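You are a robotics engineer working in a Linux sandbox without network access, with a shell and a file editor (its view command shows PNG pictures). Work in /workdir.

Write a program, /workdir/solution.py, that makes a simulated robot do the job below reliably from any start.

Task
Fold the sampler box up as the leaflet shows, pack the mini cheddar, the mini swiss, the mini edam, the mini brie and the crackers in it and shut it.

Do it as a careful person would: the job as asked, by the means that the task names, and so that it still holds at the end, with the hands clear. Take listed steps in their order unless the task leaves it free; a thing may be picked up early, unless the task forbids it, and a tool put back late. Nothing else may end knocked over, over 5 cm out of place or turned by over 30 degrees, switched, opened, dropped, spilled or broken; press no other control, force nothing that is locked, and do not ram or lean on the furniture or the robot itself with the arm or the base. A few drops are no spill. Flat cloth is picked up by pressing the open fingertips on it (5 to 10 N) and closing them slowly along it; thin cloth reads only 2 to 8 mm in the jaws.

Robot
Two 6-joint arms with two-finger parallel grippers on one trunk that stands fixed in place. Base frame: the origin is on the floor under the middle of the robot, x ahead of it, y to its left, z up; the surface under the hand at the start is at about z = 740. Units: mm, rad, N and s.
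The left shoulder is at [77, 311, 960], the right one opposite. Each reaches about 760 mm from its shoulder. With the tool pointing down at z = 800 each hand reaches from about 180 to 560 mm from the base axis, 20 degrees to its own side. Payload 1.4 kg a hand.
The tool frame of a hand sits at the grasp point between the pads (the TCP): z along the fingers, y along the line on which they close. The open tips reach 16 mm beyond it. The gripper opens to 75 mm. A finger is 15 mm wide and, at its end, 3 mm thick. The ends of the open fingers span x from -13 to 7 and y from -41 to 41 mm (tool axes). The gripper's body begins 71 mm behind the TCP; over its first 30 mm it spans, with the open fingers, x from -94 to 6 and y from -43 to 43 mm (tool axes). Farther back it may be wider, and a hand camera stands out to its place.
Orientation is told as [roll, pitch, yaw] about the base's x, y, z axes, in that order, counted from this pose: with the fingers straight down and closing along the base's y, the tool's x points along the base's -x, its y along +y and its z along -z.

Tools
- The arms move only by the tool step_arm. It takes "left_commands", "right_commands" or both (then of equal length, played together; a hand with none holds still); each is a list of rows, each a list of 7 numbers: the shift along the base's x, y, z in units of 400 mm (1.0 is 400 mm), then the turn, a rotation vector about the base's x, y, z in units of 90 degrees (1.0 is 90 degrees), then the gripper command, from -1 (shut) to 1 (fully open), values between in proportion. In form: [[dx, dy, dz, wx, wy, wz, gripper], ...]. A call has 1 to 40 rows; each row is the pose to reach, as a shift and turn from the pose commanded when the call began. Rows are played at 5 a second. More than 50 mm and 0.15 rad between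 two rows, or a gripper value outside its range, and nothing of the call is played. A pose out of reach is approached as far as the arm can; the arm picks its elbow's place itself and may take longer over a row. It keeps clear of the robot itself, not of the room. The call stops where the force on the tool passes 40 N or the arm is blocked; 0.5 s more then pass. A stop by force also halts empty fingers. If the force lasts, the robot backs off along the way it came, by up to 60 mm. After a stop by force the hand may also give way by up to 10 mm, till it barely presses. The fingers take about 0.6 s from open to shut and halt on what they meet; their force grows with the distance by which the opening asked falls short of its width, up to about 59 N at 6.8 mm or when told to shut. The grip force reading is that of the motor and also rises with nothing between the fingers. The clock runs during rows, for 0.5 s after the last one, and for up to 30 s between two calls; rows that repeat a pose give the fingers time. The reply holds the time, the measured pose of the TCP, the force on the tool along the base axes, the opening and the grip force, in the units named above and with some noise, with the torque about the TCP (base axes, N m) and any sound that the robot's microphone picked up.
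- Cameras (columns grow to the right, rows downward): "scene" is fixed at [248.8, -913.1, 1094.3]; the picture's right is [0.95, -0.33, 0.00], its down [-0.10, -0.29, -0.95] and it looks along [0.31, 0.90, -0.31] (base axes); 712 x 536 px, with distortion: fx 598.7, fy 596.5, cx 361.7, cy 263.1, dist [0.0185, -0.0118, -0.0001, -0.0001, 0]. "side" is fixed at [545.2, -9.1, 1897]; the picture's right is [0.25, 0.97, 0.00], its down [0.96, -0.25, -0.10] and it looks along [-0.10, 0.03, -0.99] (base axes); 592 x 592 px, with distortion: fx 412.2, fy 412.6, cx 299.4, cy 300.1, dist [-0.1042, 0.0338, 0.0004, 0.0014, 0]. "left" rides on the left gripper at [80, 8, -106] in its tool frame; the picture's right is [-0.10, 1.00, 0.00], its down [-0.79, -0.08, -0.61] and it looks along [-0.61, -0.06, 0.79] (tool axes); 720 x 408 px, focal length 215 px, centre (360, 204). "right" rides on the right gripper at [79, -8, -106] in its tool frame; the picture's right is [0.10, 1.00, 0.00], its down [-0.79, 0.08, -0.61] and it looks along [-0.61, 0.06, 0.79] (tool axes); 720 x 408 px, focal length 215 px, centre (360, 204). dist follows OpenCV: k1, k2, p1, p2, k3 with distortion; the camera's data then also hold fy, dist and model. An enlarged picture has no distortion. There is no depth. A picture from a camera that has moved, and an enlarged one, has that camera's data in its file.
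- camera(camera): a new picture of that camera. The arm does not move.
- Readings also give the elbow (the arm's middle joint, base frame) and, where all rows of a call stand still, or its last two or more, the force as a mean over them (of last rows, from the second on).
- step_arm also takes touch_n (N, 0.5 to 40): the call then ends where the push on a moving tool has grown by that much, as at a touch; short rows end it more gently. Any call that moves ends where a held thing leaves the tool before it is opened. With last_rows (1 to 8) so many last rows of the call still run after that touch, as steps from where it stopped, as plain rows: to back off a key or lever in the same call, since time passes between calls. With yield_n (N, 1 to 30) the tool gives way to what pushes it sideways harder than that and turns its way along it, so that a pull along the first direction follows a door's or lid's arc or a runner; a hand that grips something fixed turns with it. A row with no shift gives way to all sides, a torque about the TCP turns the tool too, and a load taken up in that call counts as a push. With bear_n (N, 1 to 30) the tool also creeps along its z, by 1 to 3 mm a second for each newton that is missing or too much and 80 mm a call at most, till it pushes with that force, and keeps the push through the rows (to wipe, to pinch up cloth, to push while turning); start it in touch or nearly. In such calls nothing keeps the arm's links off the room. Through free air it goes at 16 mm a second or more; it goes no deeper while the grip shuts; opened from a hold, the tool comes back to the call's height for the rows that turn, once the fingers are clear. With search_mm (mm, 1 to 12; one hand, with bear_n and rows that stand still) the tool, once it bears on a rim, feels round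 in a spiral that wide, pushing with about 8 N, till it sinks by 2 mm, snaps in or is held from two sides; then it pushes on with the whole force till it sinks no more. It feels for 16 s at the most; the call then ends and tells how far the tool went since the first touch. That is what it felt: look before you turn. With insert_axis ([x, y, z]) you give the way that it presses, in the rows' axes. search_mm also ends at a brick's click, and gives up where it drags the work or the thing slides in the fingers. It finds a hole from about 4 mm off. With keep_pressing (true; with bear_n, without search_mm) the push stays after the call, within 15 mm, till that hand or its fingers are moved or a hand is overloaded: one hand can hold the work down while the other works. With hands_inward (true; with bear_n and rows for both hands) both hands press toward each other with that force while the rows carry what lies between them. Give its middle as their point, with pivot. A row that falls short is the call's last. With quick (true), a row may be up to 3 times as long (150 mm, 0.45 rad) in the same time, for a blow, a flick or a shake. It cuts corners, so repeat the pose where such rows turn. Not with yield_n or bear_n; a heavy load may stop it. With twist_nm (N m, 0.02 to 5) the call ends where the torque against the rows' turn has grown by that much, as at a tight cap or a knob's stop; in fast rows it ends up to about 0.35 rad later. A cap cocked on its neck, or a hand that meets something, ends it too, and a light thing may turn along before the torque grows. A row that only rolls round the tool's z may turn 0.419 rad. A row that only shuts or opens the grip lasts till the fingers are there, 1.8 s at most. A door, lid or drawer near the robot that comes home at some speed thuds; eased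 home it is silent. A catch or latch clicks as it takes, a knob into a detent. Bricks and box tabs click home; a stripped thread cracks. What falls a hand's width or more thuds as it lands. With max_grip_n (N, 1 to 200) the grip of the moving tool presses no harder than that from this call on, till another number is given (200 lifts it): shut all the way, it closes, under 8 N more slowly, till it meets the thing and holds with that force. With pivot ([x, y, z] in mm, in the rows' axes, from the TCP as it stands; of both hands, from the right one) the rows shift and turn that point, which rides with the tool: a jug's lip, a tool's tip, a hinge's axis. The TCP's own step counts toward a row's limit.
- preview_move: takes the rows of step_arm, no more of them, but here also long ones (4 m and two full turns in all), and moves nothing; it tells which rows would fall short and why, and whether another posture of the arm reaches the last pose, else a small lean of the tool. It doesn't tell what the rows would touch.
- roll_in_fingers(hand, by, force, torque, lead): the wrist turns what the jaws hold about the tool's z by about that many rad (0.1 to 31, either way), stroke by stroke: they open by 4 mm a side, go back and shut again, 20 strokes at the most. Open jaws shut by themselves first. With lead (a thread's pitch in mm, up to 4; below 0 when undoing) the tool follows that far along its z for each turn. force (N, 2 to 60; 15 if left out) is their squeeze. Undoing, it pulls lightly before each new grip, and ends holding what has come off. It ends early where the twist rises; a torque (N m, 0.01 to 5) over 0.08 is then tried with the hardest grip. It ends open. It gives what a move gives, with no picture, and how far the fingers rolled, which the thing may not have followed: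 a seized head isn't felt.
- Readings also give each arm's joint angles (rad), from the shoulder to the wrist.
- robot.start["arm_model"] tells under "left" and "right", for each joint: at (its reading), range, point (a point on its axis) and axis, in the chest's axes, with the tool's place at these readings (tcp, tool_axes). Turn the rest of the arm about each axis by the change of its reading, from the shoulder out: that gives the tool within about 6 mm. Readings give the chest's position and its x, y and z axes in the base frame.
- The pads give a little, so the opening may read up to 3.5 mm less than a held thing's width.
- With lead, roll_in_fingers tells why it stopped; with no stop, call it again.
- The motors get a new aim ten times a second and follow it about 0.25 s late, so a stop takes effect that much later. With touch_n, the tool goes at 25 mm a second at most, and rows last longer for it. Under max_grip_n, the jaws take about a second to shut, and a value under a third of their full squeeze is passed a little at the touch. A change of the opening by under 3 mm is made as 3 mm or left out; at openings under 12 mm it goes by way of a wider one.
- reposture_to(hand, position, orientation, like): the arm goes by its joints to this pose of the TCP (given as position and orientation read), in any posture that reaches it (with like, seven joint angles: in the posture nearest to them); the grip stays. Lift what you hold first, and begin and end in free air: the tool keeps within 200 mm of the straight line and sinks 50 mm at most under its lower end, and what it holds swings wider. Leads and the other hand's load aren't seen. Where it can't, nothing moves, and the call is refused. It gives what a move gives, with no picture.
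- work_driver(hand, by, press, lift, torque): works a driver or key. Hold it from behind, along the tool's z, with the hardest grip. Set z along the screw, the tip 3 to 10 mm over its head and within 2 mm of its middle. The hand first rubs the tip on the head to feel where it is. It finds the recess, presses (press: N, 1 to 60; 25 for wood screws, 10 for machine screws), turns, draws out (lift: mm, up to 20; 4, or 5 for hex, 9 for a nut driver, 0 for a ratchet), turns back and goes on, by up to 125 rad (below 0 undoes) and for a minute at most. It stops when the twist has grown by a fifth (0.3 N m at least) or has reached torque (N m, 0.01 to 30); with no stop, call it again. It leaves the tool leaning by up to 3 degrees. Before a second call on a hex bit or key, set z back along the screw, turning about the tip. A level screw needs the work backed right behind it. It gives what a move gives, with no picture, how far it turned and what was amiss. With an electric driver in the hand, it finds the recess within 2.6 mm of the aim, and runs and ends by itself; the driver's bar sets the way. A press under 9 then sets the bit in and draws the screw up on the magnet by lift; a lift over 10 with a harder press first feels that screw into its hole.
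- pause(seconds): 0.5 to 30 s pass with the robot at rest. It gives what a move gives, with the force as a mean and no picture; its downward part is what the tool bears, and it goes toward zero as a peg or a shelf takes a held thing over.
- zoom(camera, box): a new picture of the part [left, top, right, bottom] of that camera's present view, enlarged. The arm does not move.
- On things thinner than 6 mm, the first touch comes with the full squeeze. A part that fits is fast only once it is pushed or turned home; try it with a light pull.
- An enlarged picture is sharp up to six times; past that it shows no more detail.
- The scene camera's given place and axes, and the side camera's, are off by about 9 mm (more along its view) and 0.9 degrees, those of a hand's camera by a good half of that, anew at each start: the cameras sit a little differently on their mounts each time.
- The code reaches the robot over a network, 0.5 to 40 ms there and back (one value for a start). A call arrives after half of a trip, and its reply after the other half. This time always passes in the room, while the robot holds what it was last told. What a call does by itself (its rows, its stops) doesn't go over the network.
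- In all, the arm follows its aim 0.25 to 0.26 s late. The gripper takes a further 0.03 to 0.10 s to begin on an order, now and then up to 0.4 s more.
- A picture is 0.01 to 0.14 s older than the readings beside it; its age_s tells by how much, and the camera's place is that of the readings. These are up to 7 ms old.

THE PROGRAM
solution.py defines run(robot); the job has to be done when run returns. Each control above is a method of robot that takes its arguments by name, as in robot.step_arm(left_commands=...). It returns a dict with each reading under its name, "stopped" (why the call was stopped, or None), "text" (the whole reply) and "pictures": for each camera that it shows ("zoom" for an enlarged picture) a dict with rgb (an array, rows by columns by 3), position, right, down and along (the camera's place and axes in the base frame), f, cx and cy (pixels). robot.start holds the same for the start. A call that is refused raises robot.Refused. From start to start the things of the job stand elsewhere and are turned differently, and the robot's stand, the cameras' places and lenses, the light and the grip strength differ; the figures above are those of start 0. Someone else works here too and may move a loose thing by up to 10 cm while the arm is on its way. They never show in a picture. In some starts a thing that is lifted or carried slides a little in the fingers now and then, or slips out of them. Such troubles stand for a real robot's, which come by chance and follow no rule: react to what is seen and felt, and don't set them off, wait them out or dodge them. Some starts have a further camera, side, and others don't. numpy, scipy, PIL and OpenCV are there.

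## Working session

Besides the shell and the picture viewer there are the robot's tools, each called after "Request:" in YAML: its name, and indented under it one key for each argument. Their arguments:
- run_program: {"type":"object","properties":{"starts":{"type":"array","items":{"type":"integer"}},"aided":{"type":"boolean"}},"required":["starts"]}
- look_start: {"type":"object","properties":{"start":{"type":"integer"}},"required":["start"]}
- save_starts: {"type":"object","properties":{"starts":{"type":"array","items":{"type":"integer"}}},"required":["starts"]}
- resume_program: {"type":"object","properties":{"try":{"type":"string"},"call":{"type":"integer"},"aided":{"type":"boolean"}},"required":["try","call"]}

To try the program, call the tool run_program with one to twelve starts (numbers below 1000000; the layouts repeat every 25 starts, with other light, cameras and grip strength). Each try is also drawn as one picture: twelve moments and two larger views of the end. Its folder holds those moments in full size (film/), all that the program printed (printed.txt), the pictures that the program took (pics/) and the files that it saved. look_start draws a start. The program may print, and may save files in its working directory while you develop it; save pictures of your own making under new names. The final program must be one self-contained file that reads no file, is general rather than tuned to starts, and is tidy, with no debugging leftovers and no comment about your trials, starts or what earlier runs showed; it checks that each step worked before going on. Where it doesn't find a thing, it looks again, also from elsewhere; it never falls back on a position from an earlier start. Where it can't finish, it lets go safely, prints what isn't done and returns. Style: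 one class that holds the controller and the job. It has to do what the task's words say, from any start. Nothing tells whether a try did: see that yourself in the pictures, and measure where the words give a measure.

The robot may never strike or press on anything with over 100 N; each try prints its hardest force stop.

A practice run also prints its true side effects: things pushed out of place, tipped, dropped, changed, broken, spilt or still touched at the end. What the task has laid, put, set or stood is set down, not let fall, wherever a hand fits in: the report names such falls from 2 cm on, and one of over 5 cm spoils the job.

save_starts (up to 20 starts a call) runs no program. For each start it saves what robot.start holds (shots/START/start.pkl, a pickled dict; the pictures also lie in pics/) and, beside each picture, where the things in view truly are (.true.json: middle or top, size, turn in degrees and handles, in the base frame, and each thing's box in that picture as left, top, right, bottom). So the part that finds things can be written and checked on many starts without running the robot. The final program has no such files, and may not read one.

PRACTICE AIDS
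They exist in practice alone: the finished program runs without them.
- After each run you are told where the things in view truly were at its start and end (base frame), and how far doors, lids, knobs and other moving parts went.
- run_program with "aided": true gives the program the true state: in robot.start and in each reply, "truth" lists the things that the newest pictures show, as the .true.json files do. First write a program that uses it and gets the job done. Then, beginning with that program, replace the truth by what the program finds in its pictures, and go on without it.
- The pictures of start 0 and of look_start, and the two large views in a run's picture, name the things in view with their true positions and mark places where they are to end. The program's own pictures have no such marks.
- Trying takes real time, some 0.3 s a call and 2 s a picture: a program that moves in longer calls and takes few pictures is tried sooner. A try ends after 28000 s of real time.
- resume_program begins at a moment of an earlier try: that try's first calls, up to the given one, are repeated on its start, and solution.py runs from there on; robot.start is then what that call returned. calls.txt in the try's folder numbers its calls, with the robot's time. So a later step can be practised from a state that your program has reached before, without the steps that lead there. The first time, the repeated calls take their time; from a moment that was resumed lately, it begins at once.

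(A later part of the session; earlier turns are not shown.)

```bash
cd /workdir; sed -n 1,270p dev/job.py
```

```text
from contextlib import suppress
from plan import *

# Panels that are first lifted off the table: length, and the stretch of the crease where the fingers fit.
FLAT_FOLDS = {"side": (53.3, (-80, 80)), "wing": (45.0, (220, 312)), "flap": (44.5, (-65, 65)), "inner": (51.3, (-22, 22))}
CREASE_MOMENT = 265.0
PALM, PALM_PITCH = np.array([-94.0, 0.0, -78.0]), -22.0


def spread(values, weight=0.0, best=0.0):
    return {v: weight * abs(v - best) for v in values}


def best_of(options):
    return max(options, key=lambda o: merit(o.margin) - o.cost, default=None)


def rest_angle(folded):
    return max(0.0, 0.59 * (folded - 10))


class Job(Planner):
    watch = 0

    def crease(self, name, along, **angles):
        """A point on a crease, the way out along the flat panel and the way that the panel folds."""
        panel = PANELS[name]
        R, t = self.frames(**angles)[panel.parent]
        return t + R @ (panel.point + np.abs(panel.axis) * along), R @ np.cross(UP, panel.axis), R[:, 2]

    def pin_options(self, h, panel, spots, force, blocks):
        R, t = self.frames()[panel]

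        def family(spot, heading, pitch):
            axes, point = hand_axes(turn(UP * rad(heading))[0], pitch=pitch), t + R @ [*spot, 2.5]
            touch = (low_corner(pitch), 0)
            return [key(point + 65 * UP, axes, 65, touch=touch), key(point + 6 * UP, axes, 65, step=18, touch=touch),
                    key(point - UP, axes, 65, step=4, touch=touch), key(point, axes, 65, -force * UP, touch=touch)]

        spots = {spot: cost for spot, cost in spots.items() if (t + R @ [*spot, 0])[0] > self.table_edge + 45}
        return self.options(h, family, {"spot": spots, "heading": spread(range(0, 360, 24)),
                                        "pitch": spread((-15, 0, 15, 30), 0.008)}, ("base", "lid", "back", "front", "top"), 300, blocks)

    def pinch_options(self, h, name, top):
        """One fingertip holds the card down by a crease, the other nips the panel's edge and lifts it, twice."""
        length, (first, last) = FLAT_FOLDS[name.strip("+-")]
        inside, wide = 12.0, length + 22

        def family(along, flip, pitch):
            origin, out, up = hinges[along]
            touch, inner = (low_corner(pitch), -flip), origin - inside * out + 2.5 * up

            def reach(angle):
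                c, s = np.cos(rad(angle)), np.sin(rad(angle))
                span = origin + (length * c + 0.5 * s) * out + (length * s - 0.5 * c) * up - inner
                return span, np.degrees(np.arctan2(span @ up, span @ out))

            def pose(angle, lift, force, outer_force, gap=None, since=0, **more):
                span, slope = reach(angle)
                R = hand_axes(out, reach(since)[1] - reach(0)[1] - slope, pitch, flip)
                return key(inner + lift * up, R, gap or np.linalg.norm(span), -(force + outer_force) * up, touch=touch,
                           angles={name: angle}, couple=np.cross(span, -outer_force * up), **more)

            def nip(since, angles):
                return ([pose(0, 0, 22, 5, wide), pose(0, 0, 22, 5, opening=0)]
                        + [pose(a, 0, 28, -min((a - since) / 15, 1) * CREASE_MOMENT / length, since=since, opening=0) for a in angles]
                        + [pose(angles[-1] / 2, 0, 15, 0, since=since, opening=0), pose(angles[-1] / 2, 0, 4, 0, wide, since)])

            return ([pose(0, 65, 0, 0, wide), pose(0, 6, 0, 0, wide, step=10), pose(0, -2, 0, 0, wide, step=3)]
                    + nip(0, (1.5, 3, 5, 7, 9, 12, 15, 18, 22)) + nip(6, np.r_[8, 10, 13, 17, np.linspace(22, top, 5)])
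                    + [pose(top / 2, 65, 0, 0, wide, 6, step=18)])

        hinges = {along: self.crease(name, along) for along in np.linspace(first, last, 5)}
        hinges = {along: (origin, out, up) for along, (origin, out, up) in hinges.items()
                  if (origin - inside * out)[0] > self.table_edge + 10
                  and not (origin + (length + 16) * out)[0] < self.table_edge < (origin + length * out)[0] + 4}
        return self.options(h, family, {"along": spread(hinges, 0.001), "flip": spread((1, -1)),
                                        "pitch": spread((-15, 0, 15, 30), 0.03)}, (name, PANELS[name].parent, "front"))

    def edge_key(self, name, edge, angles, R, gap, touch, force, depth, clear=0.0, step=6.0, slope=0.0):
        """The finger, reaching depth past a panel's edge (a point of it), pushes on its outer face."""
        axes, origin = self.frames(**angles)[name]
        normal, radial = axes[:, 2], axes @ np.cross(UP, PANELS[name].axis)
        across, corner = np.cross(radial, normal), origin + axes @ [*edge, -CARD / 2]
        down = turn(across * rad(-slope)) @ unit(R[:, 2] - across * (R[:, 2] @ across))
        facing = np.cross(down, across)
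        if down @ normal > 0:
            down, facing = -radial, normal
        slant = max(np.arccos(np.clip(facing @ normal, -1, 1)) - rad(25), 0)
        return key(corner + depth * down - clear * facing, R, gap, force * (normal - np.tan(slant) * radial), step, touch, angles)

    def fold_options(self, h, name, top):
        """A pad under a lifted edge pushes the panel over to top degrees and eases it back."""
        length, (first, last) = FLAT_FOLDS[name.strip("+-")]
        panel, start = PANELS[name], self.angles[name]
        out, binding = self.crease(name, 0)[1], 0.45 * (panel.parent == "base")

        def family(along, flip, skew, lean, pitch):
            edge = (panel.point + np.abs(panel.axis) * along + length * np.cross(UP, panel.axis))[:2]
            depth = np.clip((length * np.sin(rad(start)) - 2) / np.cos(rad(lean)), 4, 10)

            def pose(angle, force, **more):
                R = hand_axes(out, np.interp(angle, [60, 130], [lean, np.clip(lean, 0, 12)]), pitch, flip, skew)
                gap = np.interp(angle, [45, 90], [75, 42])
                return self.edge_key(name, edge, {name: angle}, R, gap, (low_corner(pitch), flip), force,
                                     np.interp(angle + lean, [75, 100], [depth, 10]), **more)

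            def need(angle):
                return min((angle - start) / 12, 1) * CREASE_MOMENT / (length - 10 * (angle > 60)) + binding * max(angle - 131, 0)

            near, away = pose(start, 0, clear=9, step=10), pose(rest_angle(top) - 3, 0, clear=10, step=10)
            near = raised(near, 9 * np.sin(rad(lean)), out * (2 + depth * np.sin(rad(max(lean, 0)))), 10)
            return ([raised(near, 65), near, pose(start, 0, step=4)]
                    + [pose(angle, need(angle)) for angle in (start + 6, start + 14, 40, 55, 70, *np.linspace(90, top, 6))]
                    + [pose(0.85 * top, 3, step=10), pose(0.7 * top, 1.5, step=10), away, raised(away, 45)])

        return self.options(h, family, {"along": spread(np.linspace(first, last, 5), 0.001), "flip": spread((1, -1)),
                                        "skew": spread((-15, 0, 15), 0.06), "lean": spread((-5, 5, 15, 28), 0.03, 28),
                                        "pitch": spread((-15, 0, 15, 30), 0.012)}, (name,))

    def ear_options(self, h, name, top):
        """One finger sweeps an ear inward; the other, outside the wall, pinches it on to top degrees."""
        side, sx, sy = PANELS[name].parent, (1 if "+" in name else -1), (1 if "b" in name else -1)
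        out = self.crease(side, 0)[1]

        def family(lean, pitch, flip, skew):
            R = hand_axes(out, lean, pitch, flip, skew)
            leading = R[:, 0] @ self.frames()["base"][0][:, 1] * sy < 0
            touch, wall = (5 if leading else min(-18 + 0.4 * pitch, -5), -flip), 90 - lean

            def pose(angle, wall, clear=3.0, force=0.0, **more):
                angles, gap = {name: angle, side: wall}, np.interp(angle, [0, 90], [20, 58])
                axes, origin = self.frames(**angles)[name]
                point = origin + axes @ [sx * np.interp(angle, [10, 80], [120, 129]), sy * np.interp(angle, [25, 95], [148, 132]), -CARD / 2 - clear]
                return key(point, R, gap, force * axes[:, 2], touch=touch, angles=angles, **more)

            def pinch(angle, gap, **more):
                axes, origin = self.frames(**{side: wall})[side]
                point = origin + axes @ [sx * 129.0, sy * (98.2 - 34 * abs(np.cos(rad(angle)))), -CARD / 2]
                return key(point, R, gap, touch=(touch[0], flip), angles={name: angle, side: wall}, **more)

            rest, first = self.angles[side], self.angles[name]
            near = pose(first, rest, clear=24, step=9)
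            closed = 2 * CARD + 34 * np.sin(rad(top))
            away = raised(pinch(120, 75, step=10), 0, 20 * out)
            return ([raised(near, 50), near, pose(first, rest, clear=9)]
                    + [pose(angle, min(rest + 3, 88), clear=np.interp(angle, [0, 90, 120], [9, 4, 0]), force=1.2, step=7)
                       for angle in (first / 2 + 5, 15, 30, 45, 60, 80, 100, 120)]
                    + [pinch(125, 36), pinch(top, closed, opening=0 if top > 160 else None),
                       pinch(120, 40), away, raised(away, 50)])

        return self.options(h, family, {"lean": spread((-10, 0, 10, 20), 0.02, 15), "pitch": spread((-15, 0, 15, 30), 0.015),
                                        "flip": spread((1, -1)), "skew": spread((-15, 0, 15), 0.04)}, (name, side))

    def roll_options(self, h):
        """The rear finger raises the front wall and rolls the inner wall over; the palm then presses its tabs home."""
        out = self.crease("front", 0)[1]
        start = {name: self.angles[name] for name in ("front", "top", "inner")}
        frame = box_frame(self.place)[0]

        def family(flip, lean, pitch, along):
            along = along * np.sign(hand_axes(out, flip=flip)[:, 0] @ frame[:, 0])

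            def raising(front, bend, force, gap=3, clear=0, **more):
                angles = {"front": front, "top": start["top"] + bend, "inner": start["inner"] + bend}
                return self.edge_key("inner", (along, -214.0), angles, hand_axes(out, lean, pitch, flip), gap,
                                     (low_corner(pitch), -flip), force, np.interp(front, [5, 40], [depth, 21]), clear + 3, slope=-17, **more)

            def rolling(over, force=8.0, **more):
                c, s, reach = np.cos(rad(over)), np.sin(rad(over)), np.interp(over, [30, 90, 130, 165], [30, 32, 34, 36])
                rear = np.array([-99.5 + reach * s - 3 * c, 60.5 + reach * c + 3 * s]) + [np.interp(over, [90, 180], [-1.5, 3]), 0]
                span = rear - [-103.1 - np.interp(over, [30, 60, 95], [45, 12, 0]), min(40, rear[1])]
                tilt, heel = min(np.degrees(np.arctan2(span[1], span[0])), lean), np.interp(over, [60, 140], [pitch, PALM_PITCH])
                push = frame @ [0, np.interp(over, [30, 70, 110, 150], [0.6, 0, 0, 0.3]), -np.interp(over, [30, 70, 110, 170], [0.6, 1, 1, 0.6])]
                return key(self.spot("base", along, rear[0], rear[1] - CARD / 2), hand_axes(out, tilt, heel, flip),
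                           min(span[0] / np.cos(rad(tilt)), 72), force * push, touch=(0, -flip),
                           angles={"front": 90, "top": 15, "inner": over - 15}, **more)

            def astride(gap, height=19.0, force=0.0, **more):
                R = hand_axes(out, 0, PALM_PITCH, flip)
                return key(self.spot("base", along, -98.3, height), R, gap, -force * UP, couple=np.cross(R @ PALM, -force * UP),
                           angles={"front": 90, "top": 90, "inner": 90}, **more)

            edge = self.spot("inner", 0, -212.6, -CARD / 2)
            depth = np.clip(edge[2] - TABLE - 5, 3, 10)
            near = raising(start["front"], 0, 0, clear=9, step=10)
            return ([raised(near, 65), near, raising(start["front"], 0, 0, step=4)]
                    + [raising(front, min(front / 2, 7), min(front / 10, 1) * 3, step=8) for front in (5, 12, 25)]
                    + [raising(front, 7, 3, gap, step=10) for front, gap in ((40, 20), (60, 40), (78, 55))]
                    + [rolling(over) for over in (30, 45, 60, 75, 90, 105, 120, 135, 150, 162)]
                    + [astride(9, force=3, opening=0), astride(9, force=35, opening=0), astride(9, opening=0),
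                       astride(36, 24), astride(36, 90, step=15)])

        return self.options(h, family, {"flip": spread((1, -1)), "lean": spread((28, 35), 0.03, 35), "along": spread((40, 55), 0.01, 40),
                                        "pitch": spread((-20, -8, 8), 0.02, -8)}, pressed=("front", "top", "inner", "fear+", "fear-"))

    def roll(self):
        spots = {(x, y): 0.004 * y for x in (-55, -25, 0, 25, 55) for y in (20, 40, 60)}

        def cost(stroke, pin):
            tip = box_frame(self.place)[0][:, 0] @ (stroke.keys[2].p - self.spot("base", 0, 0))
            return 0.5 * ((tip - pin.pick["spot"][0]) / 60) ** 2

        stroke, pin = self.pinned("roll", self.roll_options, "base", spots, cost)
        h, keys = stroke.hand, stroke.keys
        self.run_keys(h, keys[2:6], 0)
        self.run_keys(h, keys[6:9], self.watch and 3, every=2)
        self.run_keys(h, keys[9:-5], self.watch, every=2, patience=1, max_grip_n=30)
        self.trim[h] = np.zeros(6)
        self.run_keys(h, keys[-5:-4], self.watch and 1, hold=3)
        self.keep=(stroke,pin); self.save()
        self.press_tabs(stroke,pin)

    def press_tabs(self,stroke,pin):
        h, keys = stroke.hand, stroke.keys
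        self.run_keys(h, keys[-5:-4], self.watch and 1, hold=2, max_grip_n=12)
        for k in (pushing(keys[-4], 1.0), keys[-3]):
            with suppress(Setback):
                self.follow({h: [k]}, 2)
            self.say(self.force(h))
        self.probe(h, keys[-3])
        self.run_keys(h, keys[-2:], 0)
        self.release(stroke, pin)

    def prop_options(self, h):
        """A light grip on a wing bends the back wall up, with the lid; the wing turns between the pads."""
        across = box_frame(self.place)[0][:, 0]

        def family(sx, flip, pitch, along):
            wing = "wing+" if sx > 0 else "wing-"

            def pose(back, gap=3, **more):
                angles = {"back": back, "lid": min(back / 2, 8)}
                R = turn(across * rad(pitch * back / 60)) @ hand_axes(across * sx, 90 - self.angles[wing], 0, flip)
                return key(self.spot(wing, sx * 117.0, along, **angles) + R[:, 2] * 4, R, gap, angles=angles, step=14, **more)

            near, rest = pose(0, 36), pose(12, 36)
            return ([raised(near, 80), raised(near, 35), near] + [pose(back, opening=0) for back in (0, 10, 25, 42, 60, 35, 12)]
                    + [rest, raised(rest, 50)])

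        return self.options(h, family, {"sx": spread((1, -1)), "flip": spread((1, -1)), "pitch": spread((0, 15, 30), 0.005),
                                        "along": spread((240, 270, 300), 0.002, 300)}, pressed=("wing+", "wing-"))

    def swing_options(self, h, top):
        """A pad under the lid's end swings the back wall upright and the lid on to top degrees."""
        out, back, lid = self.crease("back", 0)[1], self.angles["back"], self.angles["lid"]

        def family(along, flip, skew, lean, pitch):
            def pose(back, lid, **more):
                R = hand_axes(out, lean, pitch, flip, skew)
                return self.edge_key("lid", (along, 349.0), {"back": back, "lid": lid}, R, 75, (low_corner(pitch), flip), 0, np.interp(back, [15, 40], [15, 25]), step=14, **more)

            near, away = pose(back, lid, clear=15), pose(34, rest_angle(top) - 3, clear=25)
            keys = ([raised(near, 50, 40 * out), near, pose(back, lid)]
                    + [pose(back + u * (91 - back), lid + u * 12) for u in np.linspace(0, 1, 6)[1:]]
                    + [pose(91, angle) for angle in np.linspace(lid + 12, top, 7)[1:]])
            if top < 40:
                return keys + [pose(70, (top + rest_angle(top)) / 2), away, raised(away, 30, 20 * out)]
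            return keys

        return self.options(h, family, {"along": spread((-62, -30, 0, 30, 62), 0.002), "flip": spread((1, -1)), "skew": spread((-20, 0, 20), 0.02),
                                        "lean": spread((35, 45, 55), 0.01, 45), "pitch": spread((-20, 0, 20, 40), 0.01)}, ("lid", "flap"))

    def tuck_options(self, h):
        """One fingertip takes over the half-shut lid, the other folds the flap in; the first then presses the lid home."""
        out, rest = self.crease("front", 0)[1], self.angles["flap"]

        def family(along, flip, pitch, slant):
            def on_lid(lid, flap, behind, slant, clear=0.0, force=0.0, **more):
                angles = {"back": 90, "lid": lid, "flap": flap}
```

```bash
cd /workdir; sed -n 270,520p dev/job.py
```

```text
                angles = {"back": 90, "lid": lid, "flap": flap}
                return key(self.spot("lid", along, 347.5 - behind, -CARD / 2 - clear, **angles), hand_axes(out, slant + lid - 90, pitch, flip),
                           75, -force * UP, touch=(low_corner(pitch), -flip), angles=angles, **more)

            def on_flap(lid, flap, reach, force, clear):
                angles = {"back": 90, "lid": lid, "flap": flap}
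                axes, origin = self.frames(**angles)["flap"]
                gap = min((reach * np.sin(rad(flap)) + CARD / 2 + clear) / np.sin(rad(slant)), 75)
                return key(origin + axes @ [along, 347.5 + reach, -CARD / 2], hand_axes(out, slant + lid - 90, pitch, flip), gap,
                           force * axes[:, 2], 5, (low_corner(pitch), flip), angles)

            near, home = on_lid(58, rest, 20, 60, 12), on_lid(91, 90, 40, 18, force=7)
            return [raised(near, 45, 15 * out), near, on_lid(62, rest, 20, 56, step=4),
                    on_flap(63, rest, 36, 0, 0), on_flap(64, (rest + 106) / 2, 33, 4, 2), on_flap(66, 106, 30, 7, 4),
                    on_flap(73, 106, 30, 7, 4), on_flap(79, 104, 28, 6, 2),
                    on_lid(80, 97, 40, 18), on_lid(86, 95, 40, 18, force=3), home, pushing(home, 0), raised(pushing(home, 0), 55)]

        return self.options(h, family, {"along": spread((-50, -25, 0, 25, 50), 0.003), "flip": spread((1, -1)), "slant": spread((36, 45), 0.02, 36),
                                        "pitch": spread((-30, -15, 0, 15, 30), 0.01)}, ("lid", "flap"), pressed=("front", "top", "inner"))

    def brace_options(self, h, along):
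        """The closed fingers stand behind the upright back wall."""
        out, angles = self.crease("back", 0)[1], {"back": 90, "lid": 62}
        point = self.spot("back", along, 141.0, -CARD / 2 - 3, **angles)

        def family(tilt, spin, skew):
            R = hand_axes(out, tilt, skew=skew) @ turn(UP * rad(spin))
            near = key(point + 14 * out, R, 0, step=12, angles=angles)
            return [raised(near, 55, 35 * out), near, key(point, R, 0, step=4, angles=angles), key(point, R, 0, -7 * out, angles=angles)]

        return self.options(h, family, {"tilt": spread((28, 38, 48), 0.01, 38), "spin": spread(range(0, 360, 45)),
                                        "skew": spread((-25, 0, 25), 0.01)}, ("back", "lid"), pressed=("side+", "side-", "bear+", "bear-"))

    def plan_shut(self):
        rear = "right" if np.cos(self.place[2]) < 0 else "left"
        tucks = self.tuck_options(OTHER[rear])
        takeovers = [SimpleNamespace(**{**vars(o), "q": o.q[:3], "sent": o.sent[:3]}) for o in tucks]
        first, tuck, swing = self.best_pair(takeovers, self.swing_options(rear, 58))
        tuck = next(o for o in tucks if o.pick is tuck.pick)
        second, _, brace = self.best_pair([tuck], self.brace_options(rear, tuck.pick["along"]))
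        self.chosen(f"shut {first:.1f} {second:.1f}", swing, tuck, brace)
        return swing, tuck, brace

    def shut(self):
        swing, tuck, brace = self.plan_shut()
        rear, h = swing.hand, tuck.hand
        self.begin(swing)
        self.follow({rear: swing.keys[2:]}, 0, 4)
        self.angles.update(back=90, lid=58)
        self.show(rear, swing.keys[-1])
        self.begin(tuck)
        self.follow({h: tuck.keys[2:3]}, 1, 3)
        self.show(h, tuck.keys[2])
        self.withdraw(rear, -45 * swing.keys[-1].R[:, 2])
        self.begin(brace)
        self.follow({rear: brace.keys[2:3]}, 1, 3)
        self.show(rear, brace.keys[2])
        self.keep = swing, tuck, brace
        self.save()
        self.tuck(*self.keep)

    def tuck(self, swing, tuck, brace):
        rear, h = swing.hand, tuck.hand
        for k in tuck.keys[3:9]:
            share = np.linalg.norm(k.push[:2]) / np.linalg.norm(brace.keys[-1].push[:2])
            self.follow({h: [k], rear: [pushing(brace.keys[-1], share)]}, 1, 3, most=4)
            self.show(h, k)
        for k in tuck.keys[9:]:
            self.follow({h: [k]}, 1)
            self.show(h, k)
        self.follow({rear: brace.keys[1::-1]})
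        self.angles.update(lid=90, flap=90)
        self.stand_by()

    def prop_lid(self):
        stroke, pin = self.pinned("prop", self.prop_options, "base", {(x, y): 0.002 * -y for x in (-50, 0, 50) for y in (-55, -30, 0)})
        h, keys = stroke.hand, stroke.keys
        self.follow({h: keys[2:3]}, 1, 4)
        self.follow({h: keys[3:4]}, 4, max_grip_n=6)
        self.run_keys(h, keys[4:-2], self.watch, every=4)
        self.run_keys(h, keys[-2:-1], self.watch, 2)
        self.follow({h: keys[-1:]})
        self.angles.update(back=15, lid=-3)
        self.release(stroke, pin)

    def swing_lid(self, top):
        stroke, pin = self.pinned("swing", lambda h: self.swing_options(h, top), "base", {(x, y): 0.002 * -y for x in (-50, 0, 50) for y in (-70, -50)})
        self.run_keys(stroke.hand, stroke.keys[2:], self.watch, every=4)
        self.angles.update(back=rest_angle(90), lid=rest_angle(top))
        self.release(stroke, pin)

    def begin(self, option):
        """Bring the hand to the stroke's second key, just clear of the work."""
        h, keys = option.hand, option.keys
        self.travel(h, option.q[0], keys[0].gap, 2)
        self.follow({h: keys[1:2]}, 1, 3)
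        self.settle(h, keys[1])
        self.say("  settled", self.miss(h, keys[1]))

    def withdraw(self, h, shift=(0, 0, 65), gap=None):
        p, R = self.pose(h)
        gap = self.opening[h] if gap is None else gap
        tip = p + R[:, 2] * TIP
        self.follow({h: [key(tip, R, gap), key(tip + shift, R, gap, step=20)]})

    def stand_by(self, *hands):
        for h in hands or HANDS:
            self.travel(h, self.park(h))

    def release(self, stroke, pin):
        self.stand_by(stroke.hand)
        self.withdraw(pin.hand)
        self.stand_by(pin.hand)

    def lift(self, name, top=48):
        stroke = best_of([o for h in HANDS for o in self.pinch_options(h, name, top)])
        self.chosen("lift " + name, stroke)
        h = stroke.hand
        self.begin(stroke)
        self.follow({h: stroke.keys[2:3]})
        for attempt in range(4):
            keys = stroke.keys[16:29] if attempt else stroke.keys[3:16]
            self.follow({h: keys[:1]}, 1)
            self.follow({h: keys[1:2]}, 4, max_grip_n=15)
            self.say("  nipped", self.gap(h), keys[1].gap)
            self.follow({h: keys[2:-2]})
            held = self.gap(h) > FLAT_FOLDS[name.strip("+-")][0] - 10
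            if self.watch: self.probe(h, keys[-3])
            self.follow({h: keys[-2:]}, 1)
            if attempt and held:
                break
        self.follow({h: stroke.keys[-1:]})
        self.angles[name] = rest_angle(top)
        self.stand_by(h)

    def pinned(self, tag, strokes, panel, spots, cost=None, force=24.0):
        """The best stroke, of either hand, with the other hand holding the panel down."""
        pairs = []
        for h in HANDS:
            options = strokes(h)
            pairs.append(self.best_pair(options, options and self.pin_options(OTHER[h], panel, spots, force, self.swept(options[0].keys)), cost))
        score, stroke, pin = max(pairs, key=lambda pair: pair[0])
        self.chosen(f"{tag} {score:.1f}", stroke, pin)
        self.travel(pin.hand, pin.q[0], pin.keys[0].gap)
        self.follow({pin.hand: pin.keys[1:]})
        self.begin(stroke)
        return stroke, pin

    def fold(self, name, top):
        panel = PANELS[name]
        across, middle = np.cross(UP, panel.axis)[:2], np.array([0, 251.0 * (panel.parent == "lid")])
        spots = {tuple(int(v) for v in middle + a * across + b * np.abs(panel.axis[:2])): 0.002 * (10 - a)
                 for a in (-55, -20, 10) for b in (-70, -35, 0, 35, 70)}

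        def cost(stroke, pin):
            return 0.5 * ((stroke.pick["along"] - np.abs(panel.axis[:2]) @ pin.pick["spot"]) / 90) ** 2

        stroke, pin = self.pinned("fold " + name, lambda h: self.fold_options(h, name, top), panel.parent, spots, cost)
        self.run_keys(stroke.hand, stroke.keys[2:7], 0)
        self.run_keys(stroke.hand, stroke.keys[7:-7], 2*self.watch, every=2, patience=2)
        self.run_keys(stroke.hand, stroke.keys[-7:-4], self.watch and 1, every=2, most=10, patience=2)
        self.settle(stroke.hand, stroke.keys[-5], 2.5, 2, False, 10)
        self.probe(stroke.hand, stroke.keys[-5])
        self.run_keys(stroke.hand, stroke.keys[-4:], 0, every=2)
        self.angles[name] = rest_angle(top)
        self.release(stroke, pin)

    def fold_ear(self, name, top):
        way = 1 if "b" in name else -1
        spots = {(x, way * y): 0.4 * ((y - 120) / 90) ** 2 for x in (-50, 0, 50) for y in (-20, 20, 60, 115)}
        stroke, pin = self.pinned("ear " + name, lambda h: self.ear_options(h, name, top), "base", spots)
        self.run_keys(stroke.hand, stroke.keys[2:-4], self.watch, every=2, patience=1, most=4)
        self.run_keys(stroke.hand, stroke.keys[-4:-3], self.watch, hold=3, max_grip_n=7)
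        self.run_keys(stroke.hand, stroke.keys[-3:], self.watch)
        self.angles[name] = rest_angle(top)
        self.release(stroke, pin)

    def shift_box(self, goal):
        """Slide the folded box to a place by its front wall."""
        change = goal - self.place
        change[2] = (change[2] + np.pi) % (2 * np.pi) - np.pi
        frames = [box_frame(self.place + u * change) for u in np.linspace(0, 1, 4)]

        def family(along, flip, pitch):
            def astride(i, gap, **more):
                frame, origin = frames[i]
                return key(origin + frame @ [along, -98.3, 34], hand_axes(-frame[:, 1], 0, pitch, flip), gap, **more)

            return ([raised(astride(0, 40), 60), raised(astride(0, 40), 30), astride(0, 40, step=12)]
                    + [astride(i, 9, opening=0, step=10) for i in range(4)] + [astride(3, 40), raised(astride(3, 40), 60)])

        choices = {"along": spread((-40, 0, 40), 0.005), "flip": spread((1, -1)), "pitch": spread((-15, 0, 15, 30), 0.01)}
        stroke = best_of([o for h in HANDS for o in self.options(h, family, choices, pressed=tuple(PANELS))])
        self.chosen("shift", stroke)
        h, keys = stroke.hand, stroke.keys
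        self.begin(stroke)
        self.follow({h: keys[2:3]}, 1, 4)
        self.follow({h: keys[3:4]}, 4, max_grip_n=15)
        self.follow({h: keys[4:-2]}, 0, 3)
        self.settle(h, keys[-3], 1.5, 2)
        self.follow({h: keys[-2:-1]}, 2)
        self.follow({h: keys[-1:]})
        self.place = goal
        self.stand_by(h)

    def drag(self, goal, force=7.0):
        """Slide the blank to a place, with a hand pressing on either end."""
        change = goal - self.place
        change[2] = (change[2] + np.pi) % (2 * np.pi) - np.pi
        places = self.place + np.linspace(0, 1, 5)[:, None] * change
        front = "left" if np.cos(self.place[2]) < 0 else "right"
        strokes = {}
        for h, ys in ((front, (-128, -70) if self.angles['front'] < 20 else (-30, 10)), (OTHER[front], (310, 250, 190))):
            def family(x, y, heading, pitch):
                keys, touch = [], (low_corner(pitch), 0)
                for place in places:
                    frame, origin = box_frame(place)
                    R, point = hand_axes(frame @ turn(UP * rad(heading))[0], pitch=pitch), origin + frame @ [x, y, 4]
                    way = np.r_[change[:2], 0] + change[2] * np.cross(UP, point - origin)
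                    keys.append(key(point, R, 40, force * (0.6 * unit(way) - UP), 9, touch))
                first, last = (key(k.p + k.R @ k.offset, k.R, 40, touch=touch) for k in (keys[0], keys[-1]))
                return [raised(first, 65), raised(first, 6), raised(first, -1), *keys, last, raised(last, 65)]

            supported = [x for x in (-50, 0, 50) if all((origin + frame @ [x, y, 0])[0] > self.table_edge + 35
                                                        for frame, origin in map(box_frame, places) for y in ys)]
            strokes[h] = best_of(self.options(h, family, {"x": spread(supported, 0.002), "y": spread(ys, 0.003, ys[0]),
                                                          "heading": spread(range(0, 360, 30)),
                                                          "pitch": spread((-15, 0, 15, 30), 0.008)}, tuple(PANELS)))
        self.chosen("drag", *strokes.values())
        for h, stroke in strokes.items():
            self.travel(h, stroke.q[0], 40)
        self.follow({h: stroke.keys[1:-2] for h, stroke in strokes.items()}, 1)
        self.say("  miss", [self.miss(h, stroke.keys[-3]) for h, stroke in strokes.items()])
        for h in HANDS:
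            self.withdraw(h)
        self.place = goal
        self.stand_by()


def raised(k, height, shift=0.0, step=18.0):
    return SimpleNamespace(**{**vars(k), "p": k.p + height * UP + shift, "step": step})


def pushing(k, share):
    return SimpleNamespace(**{**vars(k), "push": share * k.push})
```

```bash
cd /workdir; cat dev/vision.py; cat dev/exp.py; cat dev/truths.py; cat dev/feas.py; cat solution.py
```

```text
from pack import *

NAMES = list(PANELS)
BOUNDS = np.array([[p.outline.min(0), p.outline.max(0)] for p in PANELS.values()], np.float32)
LEAFLET = SimpleNamespace(width=427.0, length=275.0, slope=rad(53))


def ramp(value, low, high):
    return np.clip((value - low) / (high - low), 0, 1)


def study(picture, pose, distance):
    """A view: which pixels show the table, card or something dark, and where the card has edges."""
    red, green, blue = np.moveaxis(cv2.GaussianBlur(picture["rgb"].astype(np.float32), (0, 0), 0.8), 2, 0)
    total = red + green + blue + 10
    warm, sallow = (red - green) / total, (green - blue) / total
    table = ramp(warm, -0.035, -0.065) * ramp(sallow, 0.01, 0.03)
    card = ramp(warm, 0.012, 0.03) * ramp(warm, 0.17, 0.13) * ramp(sallow, 0.02, 0.04) * ramp(sallow, 0.19, 0.15)
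    view = SimpleNamespace(picture=picture, pose=pose, total=total, warm=warm, sallow=sallow, table=table, card=card,
                           pale=ramp(np.hypot(warm, sallow), 0.06, 0.04) * ramp(total, 170, 230), edges={})
    slopes = np.array([[cv2.Sobel(layer, cv2.CV_32F, 1 - axis, axis) / 8 for axis in (0, 1)] for layer in (np.log(total), 4 * warm)])
    scale = float(np.clip(picture["f"] / distance, 0.4, 2.0))
    gx, gy = slopes.transpose(1, 0, 2, 3) / np.sqrt((slopes ** 2).sum((0, 1)) + (0.035 / max(scale, 1)) ** 2)
    near_card = cv2.dilate(card, np.ones((7, 7), np.uint8))
    tensor = np.dstack([(gx * gx).sum(0), (gx * gy).sum(0), (gy * gy).sum(0)]).astype(np.float32) * near_card[..., None]
    known = np.minimum(card + table, 1)
    for blur in (3.0, 0.8):
        view.edges[blur] = cv2.GaussianBlur(np.dstack([tensor * max(1, blur / 1.5), known]), (0, 0), blur * scale)
    return view


def probe(view, image, points):
    """The image's values where points of shape (m, n, 3) show, and nought outside the picture."""
    uv = project(view.picture, view.pose, points)
    values = sample(image, uv)
    return (values.T * in_view(view.picture, view.pose, points, uv=uv).T).T


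def panel_marks(name, step=7.0):
    """Points on a panel's rims with the rims' directions, and points that fill it."""
    outline, rims = PANELS[name].outline, []
    for a, b in zip(outline, np.roll(outline, -1, 0)):
        along, count = unit(b - a), int(np.linalg.norm(b - a) / step + 0.5)
        for i in range(count):
            p = a + (b - a) * (i + 0.5) / count
            beyond = (float(p[0] + 0.6 * along[1]), float(p[1] - 0.6 * along[0]))
            creased = any(cv2.pointPolygonTest(other.outline, beyond, False) > 0 for other in PANELS.values())
            rims += [[*p, z * CARD / 2, *along, 0] for z in ((-1,) if creased else (-1, 1))]
    low, high = outline.min(0), outline.max(0)
    grid = product(*(np.linspace(a + 2.5, b - 2.5, int((b - a) ** 0.5 / 1.5) + 1) for a, b in zip(low, high)))
    return np.array(rims), np.array([[x, y, 0] for x, y in grid if cv2.pointPolygonTest(outline, (float(x), float(y)), True) > 2])


MARKS = {name: panel_marks(name) for name in NAMES}


def box_frames(states):
    """Axes (k, 14, 3, 3) and origins of the panels for states (k, 16) of x, y, yaw and crease angles, in mm and degrees."""
    axes = {"base": turn(rad(states[:, 2:3]) * UP)}
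    origins = {"base": np.c_[states[:, :2], np.full(len(states), TABLE + CARD / 2)]}
    for name, angles in zip(CREASES, rad(states[:, 3:]).T):
        panel = PANELS[name]
        axes[name] = axes[panel.parent] @ turn(angles[:, None] * panel.axis)
        origins[name] = origins[panel.parent] + (axes[panel.parent] - axes[name]) @ panel.point
    return (np.stack([frames[name] for name in NAMES], 1).astype(np.float32) for frames in (axes, origins))


def box_score(views, states, names, blur, stride=1, shadowed=True):
    """How well the rims of the named panels meet edges and their faces keep off the table's colour, for each state."""
    axes, origins = box_frames(states)

    def placed(part, columns, moved=True):
        return np.concatenate([MARKS[name][part][::stride, columns].astype(np.float32) @ axes[:, NAMES.index(name)].transpose(0, 2, 1)
                               + moved * origins[:, NAMES.index(name), None] for name in names], 1)

    rims, directions, faces = placed(0, slice(3)), placed(0, slice(3, 6), False), placed(1, slice(3))
    local = (rims[:, None] - origins[:, :, None]) @ axes if shadowed else None
    score = np.zeros(len(states))
    for view in views:
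        uv = project(view.picture, view.pose, rims)
        weight = in_view(view.picture, view.pose, rims, uv=uv)
        if shadowed:
            eye = (view.pose[1].astype(np.float32) - origins[:, :, None]) @ axes
            share = local[..., 2] / (local[..., 2] - eye[..., 2] + 1e-6)
            hit = (share > 6e-4) & (share < 1)
            for i in (0, 1):
                spot = local[..., i] + share * (eye[..., i] - local[..., i])
                hit &= (spot > BOUNDS[:, 0, i, None]) & (spot < BOUNDS[:, 1, i, None])
            weight &= ~hit.any(1)
        along = project(view.picture, view.pose, rims + directions) - uv
        length = np.linalg.norm(along, axis=-1) + 1e-6
        (tx, ty), (xx, xy, yy, known) = np.moveaxis(along, -1, 0) / length, np.moveaxis(sample(view.edges[blur], uv), -1, 0)
        across = ty * ty * xx - 2 * tx * ty * xy + tx * tx * yy
        foreshortened = length * np.linalg.norm(rims - view.pose[1], axis=-1) / view.picture["f"]
        score += (weight * np.minimum(foreshortened, 1) * (1.3 * across - 0.3 * (xx + yy) - 0.15 * known)).sum(1)
        score -= 0.7 * probe(view, view.table, faces).sum(1)
    return score * stride


def subtree(name):
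    return [name] + [n for child in CREASES if PANELS[child].parent == name for n in subtree(child)]


def fit_box(views, state, loose=()):
    """The box's state near a guess; the loose creases may have any angle."""
    state = np.array(state, float)

    def scan(index, offsets, names, blur, pull=0.0, **options):
        states = state + offsets[:, None] * (np.arange(len(state)) == index)
        score = box_score(views, states, names, blur, **options) - pull * np.abs(offsets)
        state[index] += peaks(score[None], score[None], offsets)[0][0]

    firm = [name for name in NAMES if not any(name in subtree(other) for other in loose)]
    for step in (12.0, 12.0, 12.0, 12.0, 4.0):
        moves = np.array(list(product(np.arange(-3, 4) * step, np.arange(-3, 4) * step, np.arange(-2, 3) * step / 3)))
        states = state + np.pad(moves, ((0, 0), (0, len(CREASES))))
        state = states[(box_score(views, states, firm, 3.0, 3, False) - 0.03 * np.abs(moves).sum(1)).argmax()]
    for name in [name for name in CREASES if name not in firm and name != "top"]:
        index, lever = 3 + CREASES.index(name), np.ptp(PANELS[name].outline @ np.cross(UP, PANELS[name].axis)[:2])
        low, high = (-70, 150) if "ear" in name else (-6, 125)
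        scan(index, np.arange(low, high, 150 / lever) - state[index], [name], 3.0, 0.01)
    for blur, reach in ((3.0, 4.0), (0.8, 2.0), (0.8, 1.0)):
        offsets = np.linspace(-reach, reach, 5)
        for index, lever in enumerate((1, 1, 3)):
            scan(index, offsets / lever, NAMES, blur, stride=3)
        for index, name in enumerate(CREASES, 3):
            if name != "top":
                scan(index, np.linspace(-1.5, 1.5, 7) * reach / {"back": 4, "lid": 3}.get(name, 1), subtree(name), blur, 0.02,
                     stride=3 if name in ("back", "lid") else 1)
    return state


def locate_furniture(views, place, cell=4.0):
    """The table's lowest and highest corner, and the place (x, y, yaw) of the middle of the leaflet's foot."""
    xs, ys = np.arange(60, 1100, cell), np.arange(-900, 900, cell)
    ground = np.stack(np.broadcast_arrays(xs[:, None], ys[None], TABLE), -1)
    green, pale = (np.max([probe(view, getattr(view, n), ground) for view in views], 0) for n in ("table", "pale"))
    half, best = int(260 / cell), (-np.inf, None)
    votes = cv2.copyMakeBorder(np.where(green > 0.5, 1, -pale).astype(np.float32), half, half, half, half, cv2.BORDER_CONSTANT, value=0)
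    offsets = np.stack(np.meshgrid(*[np.arange(-half, half + 1) * cell] * 2, indexing="ij"), -1)
    for yaw in rad(np.arange(-45, 46, 1.5)):
        behind, along = np.moveaxis(offsets @ turn(UP * yaw)[:2, :2], -1, 0)
        inside = (behind > 0) & (abs(along) < LEAFLET.width / 2)
        kernel = np.where(inside, -1.0 * (behind < 40), (abs(behind) < 30) & (abs(along) < LEAFLET.width / 2 + 40))
        score = cv2.matchTemplate(votes, kernel.astype(np.float32), cv2.TM_CCORR) / np.abs(kernel).sum() - (xs < place[0])[:, None]
        i, j = np.unravel_index(score.argmax(), score.shape)
        best = max(best, (score[i, j], np.array([xs[i], ys[j], yaw])), key=lambda b: b[0])
    steep = [view for view in views if view.pose[1][2] - TABLE > 2 * (place[0] - 150 - view.pose[1][0])] or views
    top = np.max([probe(view, view.table * (view.total > 0.6 * np.median(view.total[view.table > 0.5])), ground) for view in steep], 0)
    rows, columns = (np.flatnonzero(counts > 0.25 * counts.max()) for counts in (top.sum(1), green.sum(0)))
    return np.array([[xs[rows[0]] - cell / 2, ys[columns[0]]], [xs[rows[-1]], ys[columns[-1]]]]), best[1] if best[0] > 0.5 else None


def item_evidence(view, name):
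    """For each pixel, how much it speaks for an item: its own colours do, the table's and the card's against."""
    warm, sallow = view.warm, view.sallow
    own = {"cheddar": ramp(warm, 0.085, 0.11) * ramp(sallow, 0.1, 0.13),
           "swiss": ramp(warm, -0.03, 0) * ramp(warm, 0.11, 0.08) * ramp(sallow - 0.5 * warm, 0.085, 0.115),
           "edam": ramp(warm, 0.1, 0.15) * ramp(sallow, 0.06, 0.03),
           "brie": view.pale + ramp(sallow, -0.01, -0.03) * ramp(view.total, 280, 340),
           "crackers": ramp(sallow, -0.05, -0.08) * ramp(warm, -0.03, -0.06)}
    mine = np.minimum(own.pop(name), 1)
    lit = np.maximum(ramp(view.total, 150, 230), ramp(np.hypot(warm, sallow), 0.06, 0.1))
    return mine + (1 - mine) * (0.4 * lit * (1 - view.table) * (1 - 0.8 * view.card) - view.table), mine
from pack import *
import pickle,os,time
np.set_printoptions(precision=1,suppress=True,linewidth=200)
TRUE={'front wall':'front','wall top':'top','inner wall':'inner','back wall':'back','lid':'lid','lid flap':'flap',
 'right side':'side+','left side':'side-','right front ear':'fear+','left front ear':'fear-','right back ear':'bear+','left back ear':'bear-','right lid wing':'wing+','left lid wing':'wing-'}
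class Exp(Pack):
    def __init__(s,robot,state=None):
        s.truth={}; s.calls=0
        if state:
            s.__dict__.update(pickle.load(open(state,'rb'))); s.robot=robot
            st=robot.start; robot.start=s.start0; [s.__dict__.setdefault(n,{h:np.zeros(6) for h in HANDS}) for n in ('pushes','trim','leads')]; s.__dict__.setdefault('bands',dict.fromkeys(HANDS,BAND))
            if 'left_position' in st: s.reply=st
        else:
            super().__init__(robot); s.start0=robot.start
        s.note(robot.start if not state else st)
    def note(s,r):
        for t in r.get('truth') or []: s.truth[t['name'].replace('sampler box ','')]=t
    def call(s,name,**a):
        r=super().call(name,**a); s.note(r); s.calls+=1
        for l in r['text'].split('\n'):
            if 'sound' in l.lower() or 'click' in l or 'heard' in l: print('   SOUND',s.calls,l[:120])
        if r.get('stopped'): print('   STOP',s.calls,r['stopped'][:90])
        return r
    def save(s,tag=''):
        pickle.dump({k:v for k,v in s.__dict__.items() if k!='robot'},open(f'state{s.calls}.pkl','wb')); print('SAVED',tag,s.calls,'t',s.reply['time_s'])
    def tang(s): return ' '.join(f"{TRUE[n]}={t['now']:.0f}" for n,t in s.truth.items() if 'now' in t and abs(t['now'])>.6)
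    def tbox(s):
        T=s.truth['sampler box']; return f"box {T['centre']} {T['yaw']} tilt {T['tilt']}"
    def use_truth(s):
        T=s.truth['sampler box']; s.place=np.array([*T['centre'][:2],rad(T['yaw'])])
    def P(s,*p): F,o=box_frame(s.place); return o+F@np.array(p,float)
    def D(s,*d): return box_frame(s.place)[0]@np.array(d,float)
    def inb(s,p): F,o=box_frame(s.place); return F.T@(p-o)
    def snap(s,cam,c,r):
        return s.look_close(cam,[s.P(*(np.array(c)+d)) for d in r*np.vstack([np.eye(3),-np.eye(3)])*[1,1,.6]],0)
    def say(s,*a): print(*a)
    def chosen(s,tag,*os): print(tag,*(f"{o.hand} {o.margin:.1f} "+str({k:(v if isinstance(v,tuple) else round(float(v))) for k,v in o.pick.items()}).replace("'","") for o in os if o))
    def probe(s,h,k,cam=None):
        p=k.p+k.R@k.offset; s.look_close(cam or h,[p+d for d in 45*np.vstack([np.eye(3),-np.eye(3)])],0); s.snap('side',s.inb(p),90); F=box_frame(s.place)[0]
        print('  ',{n:round(float(v)) for n,v in k.angles.items()},'miss',F.T@s.miss(h,k),'F',F.T@s.force(h),'gap %.0f'%s.gap(h),' '.join(f"{TRUE[n]}={t['now']:.0f}" for n,t in s.truth.items() if TRUE.get(n) in k.angles or (len(k.angles)==1 and n in TRUE and PANELS[TRUE[n]].parent in k.angles) or ('top' in k.angles and TRUE.get(n,'x')[:4] in ('side','fear'))),s.reply.get('sound') or '')
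    def show(s,h,k):
        s.snap('scene',(0,0,60),130); s.snap('side',(0,0,60),130); F=box_frame(s.place)[0]
        print({n:round(float(v)) for n,v in k.angles.items()},h,F.T@s.miss(h,k),F.T@s.force(h),'gap %.0f/%.0f'%(s.gap(h),k.gap),' '.join(f"{TRUE[n]}={t['now']:.1f}" for n,t in s.truth.items() if n in('lid','back wall','lid flap')),s.tbox()[4:-7])
    def run_keys(s,h,keys,watch=0,hold=0,**o):
        n=watch or len(keys)
        for i in range(0,len(keys),n):
            s.follow({h:keys[i:i+n]},hold=hold,**o)
            if watch: s.probe(h,keys[i:i+n][-1])
    def play(s,plans,hold=0,**o):
        args={}
        for h,(q,g) in plans.items():
            n=max(len(x[0]) for x in plans.values()); qq=q[np.minimum(np.linspace(0,n-1,min(n,24)).astype(int),len(q)-1)]
            (p0,R0),(p,R)=(forward(s.nominal[h],x)[:2] for x in (s.command[h],qq))
            args[h+'_commands']=np.c_[(p-p0)/400,running_turns(R@R0.T)/(np.pi/2),np.zeros(len(p))].tolist()
        t=s.call('preview_move',**args)['text']
        if 'short' in t: print('PREVIEW',t[:200]); s.save('short'); raise SystemExit
        try: super().play(plans,hold,**o)
        finally:
            with open('log.pkl','ab') as f: pickle.dump(dict(n=s.calls,t=s.reply['time_s'],rows={h:len(plans[h][0]) if h in plans else 0 for h in HANDS},**{h:dict(cmd=s.command[h].copy(),q=s.read_joints(h),F=s.force(h),gap=s.gap(h),push=s.pushes[h].copy(),trim=s.trim[h].copy()) for h in HANDS}),f)
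def resume(robot,cls=None):
    import glob
    st=robot.start; S=os.getcwd().split('_')[-1]
    if 'arm_model' in st and st.get('time_s',1)<.01: return (cls or Exp)(robot)
    for f in sorted(glob.glob(f'/workdir/runs/*_{S}/state*.pkl'))[::-1]:
        r=pickle.load(open(f,'rb'))['reply']
        if -.1<st['time_s']-r['time_s']<1.5 and ('left_position' not in st or np.abs(np.r_[r['left_position'],r['right_position']]-np.r_[st['left_position'],st['right_position']]).max()<1.5):
            return (cls or Exp)(robot,f)
    raise SystemExit('no state')
def _truth(s,cam='side'):
    s.truth={n:t for n,t in s.truth.items() if n not in TRUE}; s.snap('scene',(0,80,0),300); s.look(cam); T=s.truth['sampler box']; true=np.array([*T['centre'][:2],rad(T['yaw'])])
    if not hasattr(s,'bias'): s.bias=s.place-true
    s.place=true+s.bias
    for n,t in s.truth.items():
        if 'now' in t and n in TRUE: s.angles[TRUE[n]]=t['now']
    s.items={n.split()[-1]:np.r_[np.array(t['centre'][:2])+s.bias[:2],rad(t['yaw'])] for n,t in s.truth.items() if n.startswith(('mini','crack')) and 'goal' not in n}
    s.blocks=[b for n,p in s.items.items() for b in item_blocks(n,p)]
Exp.sync=_truth
def offline(path):
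    class R: pass
    r=R(); r.start={}
    return Exp(r,path)

def _why(c,fn,*a,n=3):
    """explain the limits of the best few candidates"""
    orig=c.options
    def options(h,family,choices,touched=(),keep=40,blocks=(),pressed=()):
        picks=[dict(zip(choices,v)) for v in product(*choices.values())]; S=[family(**p) for p in picks]; out=[]
        for p,keys in zip(picks,S):
            P,R,G,F=(np.array([getattr(k,x) for k in keys]) for x in ('p','R','gap','push')); q,room=inverse(c.arms[h],P,R); m={f'ik{room.argmin()}':room.min()/.12}
            if room.min()>-.15:
                ch=chest_room(arm_balls(c.arms[h],q+push_offsets(c.arms[h],q,F))); m['chest']=ch.min()/22; C,r=hand_balls(P,R,G); m['table']=(C[...,2]-r-TABLE)[:,~IS_TIP].min()/4
                for i,k in enumerate(keys):
                    for nm,f in [x for x in c.frames(**k.angles).items() if x[0] not in pressed]:
                        d=block_room(panel_block(nm,f),C[i],r); m[f'{nm}@{i}']=(d[~IS_TIP].min()+7 if nm in touched else d.min())/4
            out.append((min(m.values()),p,sorted(m.items(),key=lambda x:x[1])[:3]))
        for m,p,w in sorted(out,key=lambda x:-x[0])[:n]: print('   ',h,*[f'{k}={v if isinstance(v,tuple) else round(float(v))}' for k,v in p.items()],'|',*[f'{k}:{v:.1f}' for k,v in w])
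        return []
    c.options=options; fn(*a); del c.options
Exp.why=_why

def logs(path):
    out=[]
    with open(path,'rb') as f:
        while True:
            try: out.append(pickle.load(f))
            except EOFError: return out
import json,glob,numpy as np,pickle
def things(s):
    out={}
    for f in glob.glob(f'/workdir/shots/{s}/pics/*.true.json'):
        for t in json.load(open(f))['things']: out[t['name']]=t
    return out
if __name__=='__main__':
  for s in range(25):
    T=things(s); b=T['sampler box']
    st=pickle.load(open(f'/workdir/shots/{s}/start.pkl','rb'))
    print(s,b['centre'],b['size'],b['yaw'],T['sampler box inside']['size'],list(st['pictures']), len(T))
    print('    ',[(n[-7:],T[n]['centre'][:2],T[n]['size'],T[n]['yaw']) for n in T if not n.startswith('sampler')])
from exp import *
import sys
c=offline('/workdir/runs/074_start22/state1495.pkl'); c.blocks=[]; c.table_edge=100.
class Got(Exception): pass
def pinned(tag, strokes, panel, spots, cost=None, force=24.0):
    pairs=[]
    for h in HANDS:
        o=strokes(h); pairs.append(c.best_pair(o, o and c.pin_options(OTHER[h], panel, spots, force, c.swept(o[0].keys)), cost))
    s,a,b=max(pairs,key=lambda p:p[0]); raise Got(s, a.hand[0] if a else '-')
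c.pinned=pinned
def m(fn,*a):
    try: fn(*a)
    except Got as g: return g.args
def lift(n):
    o=best_of([o for h in HANDS for o in c.pinch_options(h,n,48)]); return (merit(o.margin)-o.cost,o.hand[0]) if o else (-np.inf,'-')
Z=dict.fromkeys(CREASES,0.)
S={'side+':82,'side-':82}; E={**S,**{e:86 for e in('fear+','fear-','bear+','bear-')}}; T={**E,'side+':89,'side-':89,'front':90,'top':80,'inner':100}; W={**T,'wing+':96,'wing-':96}
EE={**S,**{e:-35 for e in('fear+','fear-','bear+','bear-')}}
steps=[('lift side+',{},lambda:lift('side+')),('lift side-',{},lambda:lift('side-')),
('fold side+',{'side+':22},lambda:m(c.fold,'side+',152)),('fold side-',{'side-':22},lambda:m(c.fold,'side-',152)),
*[(f'ear {e}',EE,lambda e=e:m(c.fold_ear,e,175)) for e in('fear+','fear-','bear+','bear-')],
('lift inner',E,lambda:lift('inner')),('roll',{**E,'inner':15,'top':8},lambda:m(c.roll)),
('lift wing+',T,lambda:lift('wing+')),('lift wing-',T,lambda:lift('wing-')),
('fold wing+',{**T,'wing+':22},lambda:m(c.fold,'wing+',172)),('fold wing-',{**T,'wing-':22},lambda:m(c.fold,'wing-',172)),
('lift flap',W,lambda:lift('flap')),('fold flap',{**W,'flap':22},lambda:m(c.fold,'flap',106)),
('prop',{**W,'flap':60},lambda:m(c.prop_lid)),('swing',{**W,'flap':60,'back':14,'lid':-2},lambda:m(c.swing_lid,13))]
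ys=(-90,-50,-10,30,70,110,160,210)
for name,ang,f in steps:
    print(name,ys); t=time.time()
    for x in (360,385,410,435,460):
        row=[]
        for y in ys:
            c.place=np.array([x,y,np.pi]); c.angles={**Z,**ang}; s,h=f(); row.append(f'{s:5.1f}{h}' if s>-9 else '    - ')
        print(x,*row,flush=True)
    print('  %.2f s'%((time.time()-t)/40),flush=True)
import sys
sys.path.insert(0,'/workdir/dev')
from exp import *
def run(robot):
    c=resume(robot); c.watch=0; c.probe=lambda *a:None
    def done(): 
        c.sync(); print(' '.join(x for x in c.tang().split() if x[:2] in('wi','fl','li','ba')),c.tbox()); p=c.__dict__.pop('probe'); c.save(); c.probe=p
    c.angles['back']=33; done()
    c.shift_box(np.array([395.,0,np.pi])); done()
    used=[]
    c.blocks=[b for m,p in c.items.items() if m!='brie' for b in item_blocks(m,p)]
    c.fetch('brie'); done()
    for n in ('crackers','edam','swiss','brie','cheddar'):
        for k in range(3):
            c.blocks=[b for m,p in c.items.items() if m!=n for b in item_blocks(m,p,-3)]
            sc,pick,put,goal=c.best_move(n,[g for g in c.slots(n,0) if all(np.linalg.norm(g[:2]-u[:2])>20 for u in used)],3,8)
            direct=sc>2
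            if not direct:
                sy=np.sign(c.items[n][1])
                sc,pick,put,goal=c.best_move(n,[np.array([400,sy*y,rad(a)]) for y in (300,400) for a in (180,150,210,120,240)])
            c.chosen(f'{n} {sc:.1f} {direct}',pick)
            c.carry(n,pick,put); done()
            if direct: used.append(goal); break
    del c.probe; c.blocks=[]
    c.shut(); c.probe=None; done(); c.call('pause',seconds=20); done()
```

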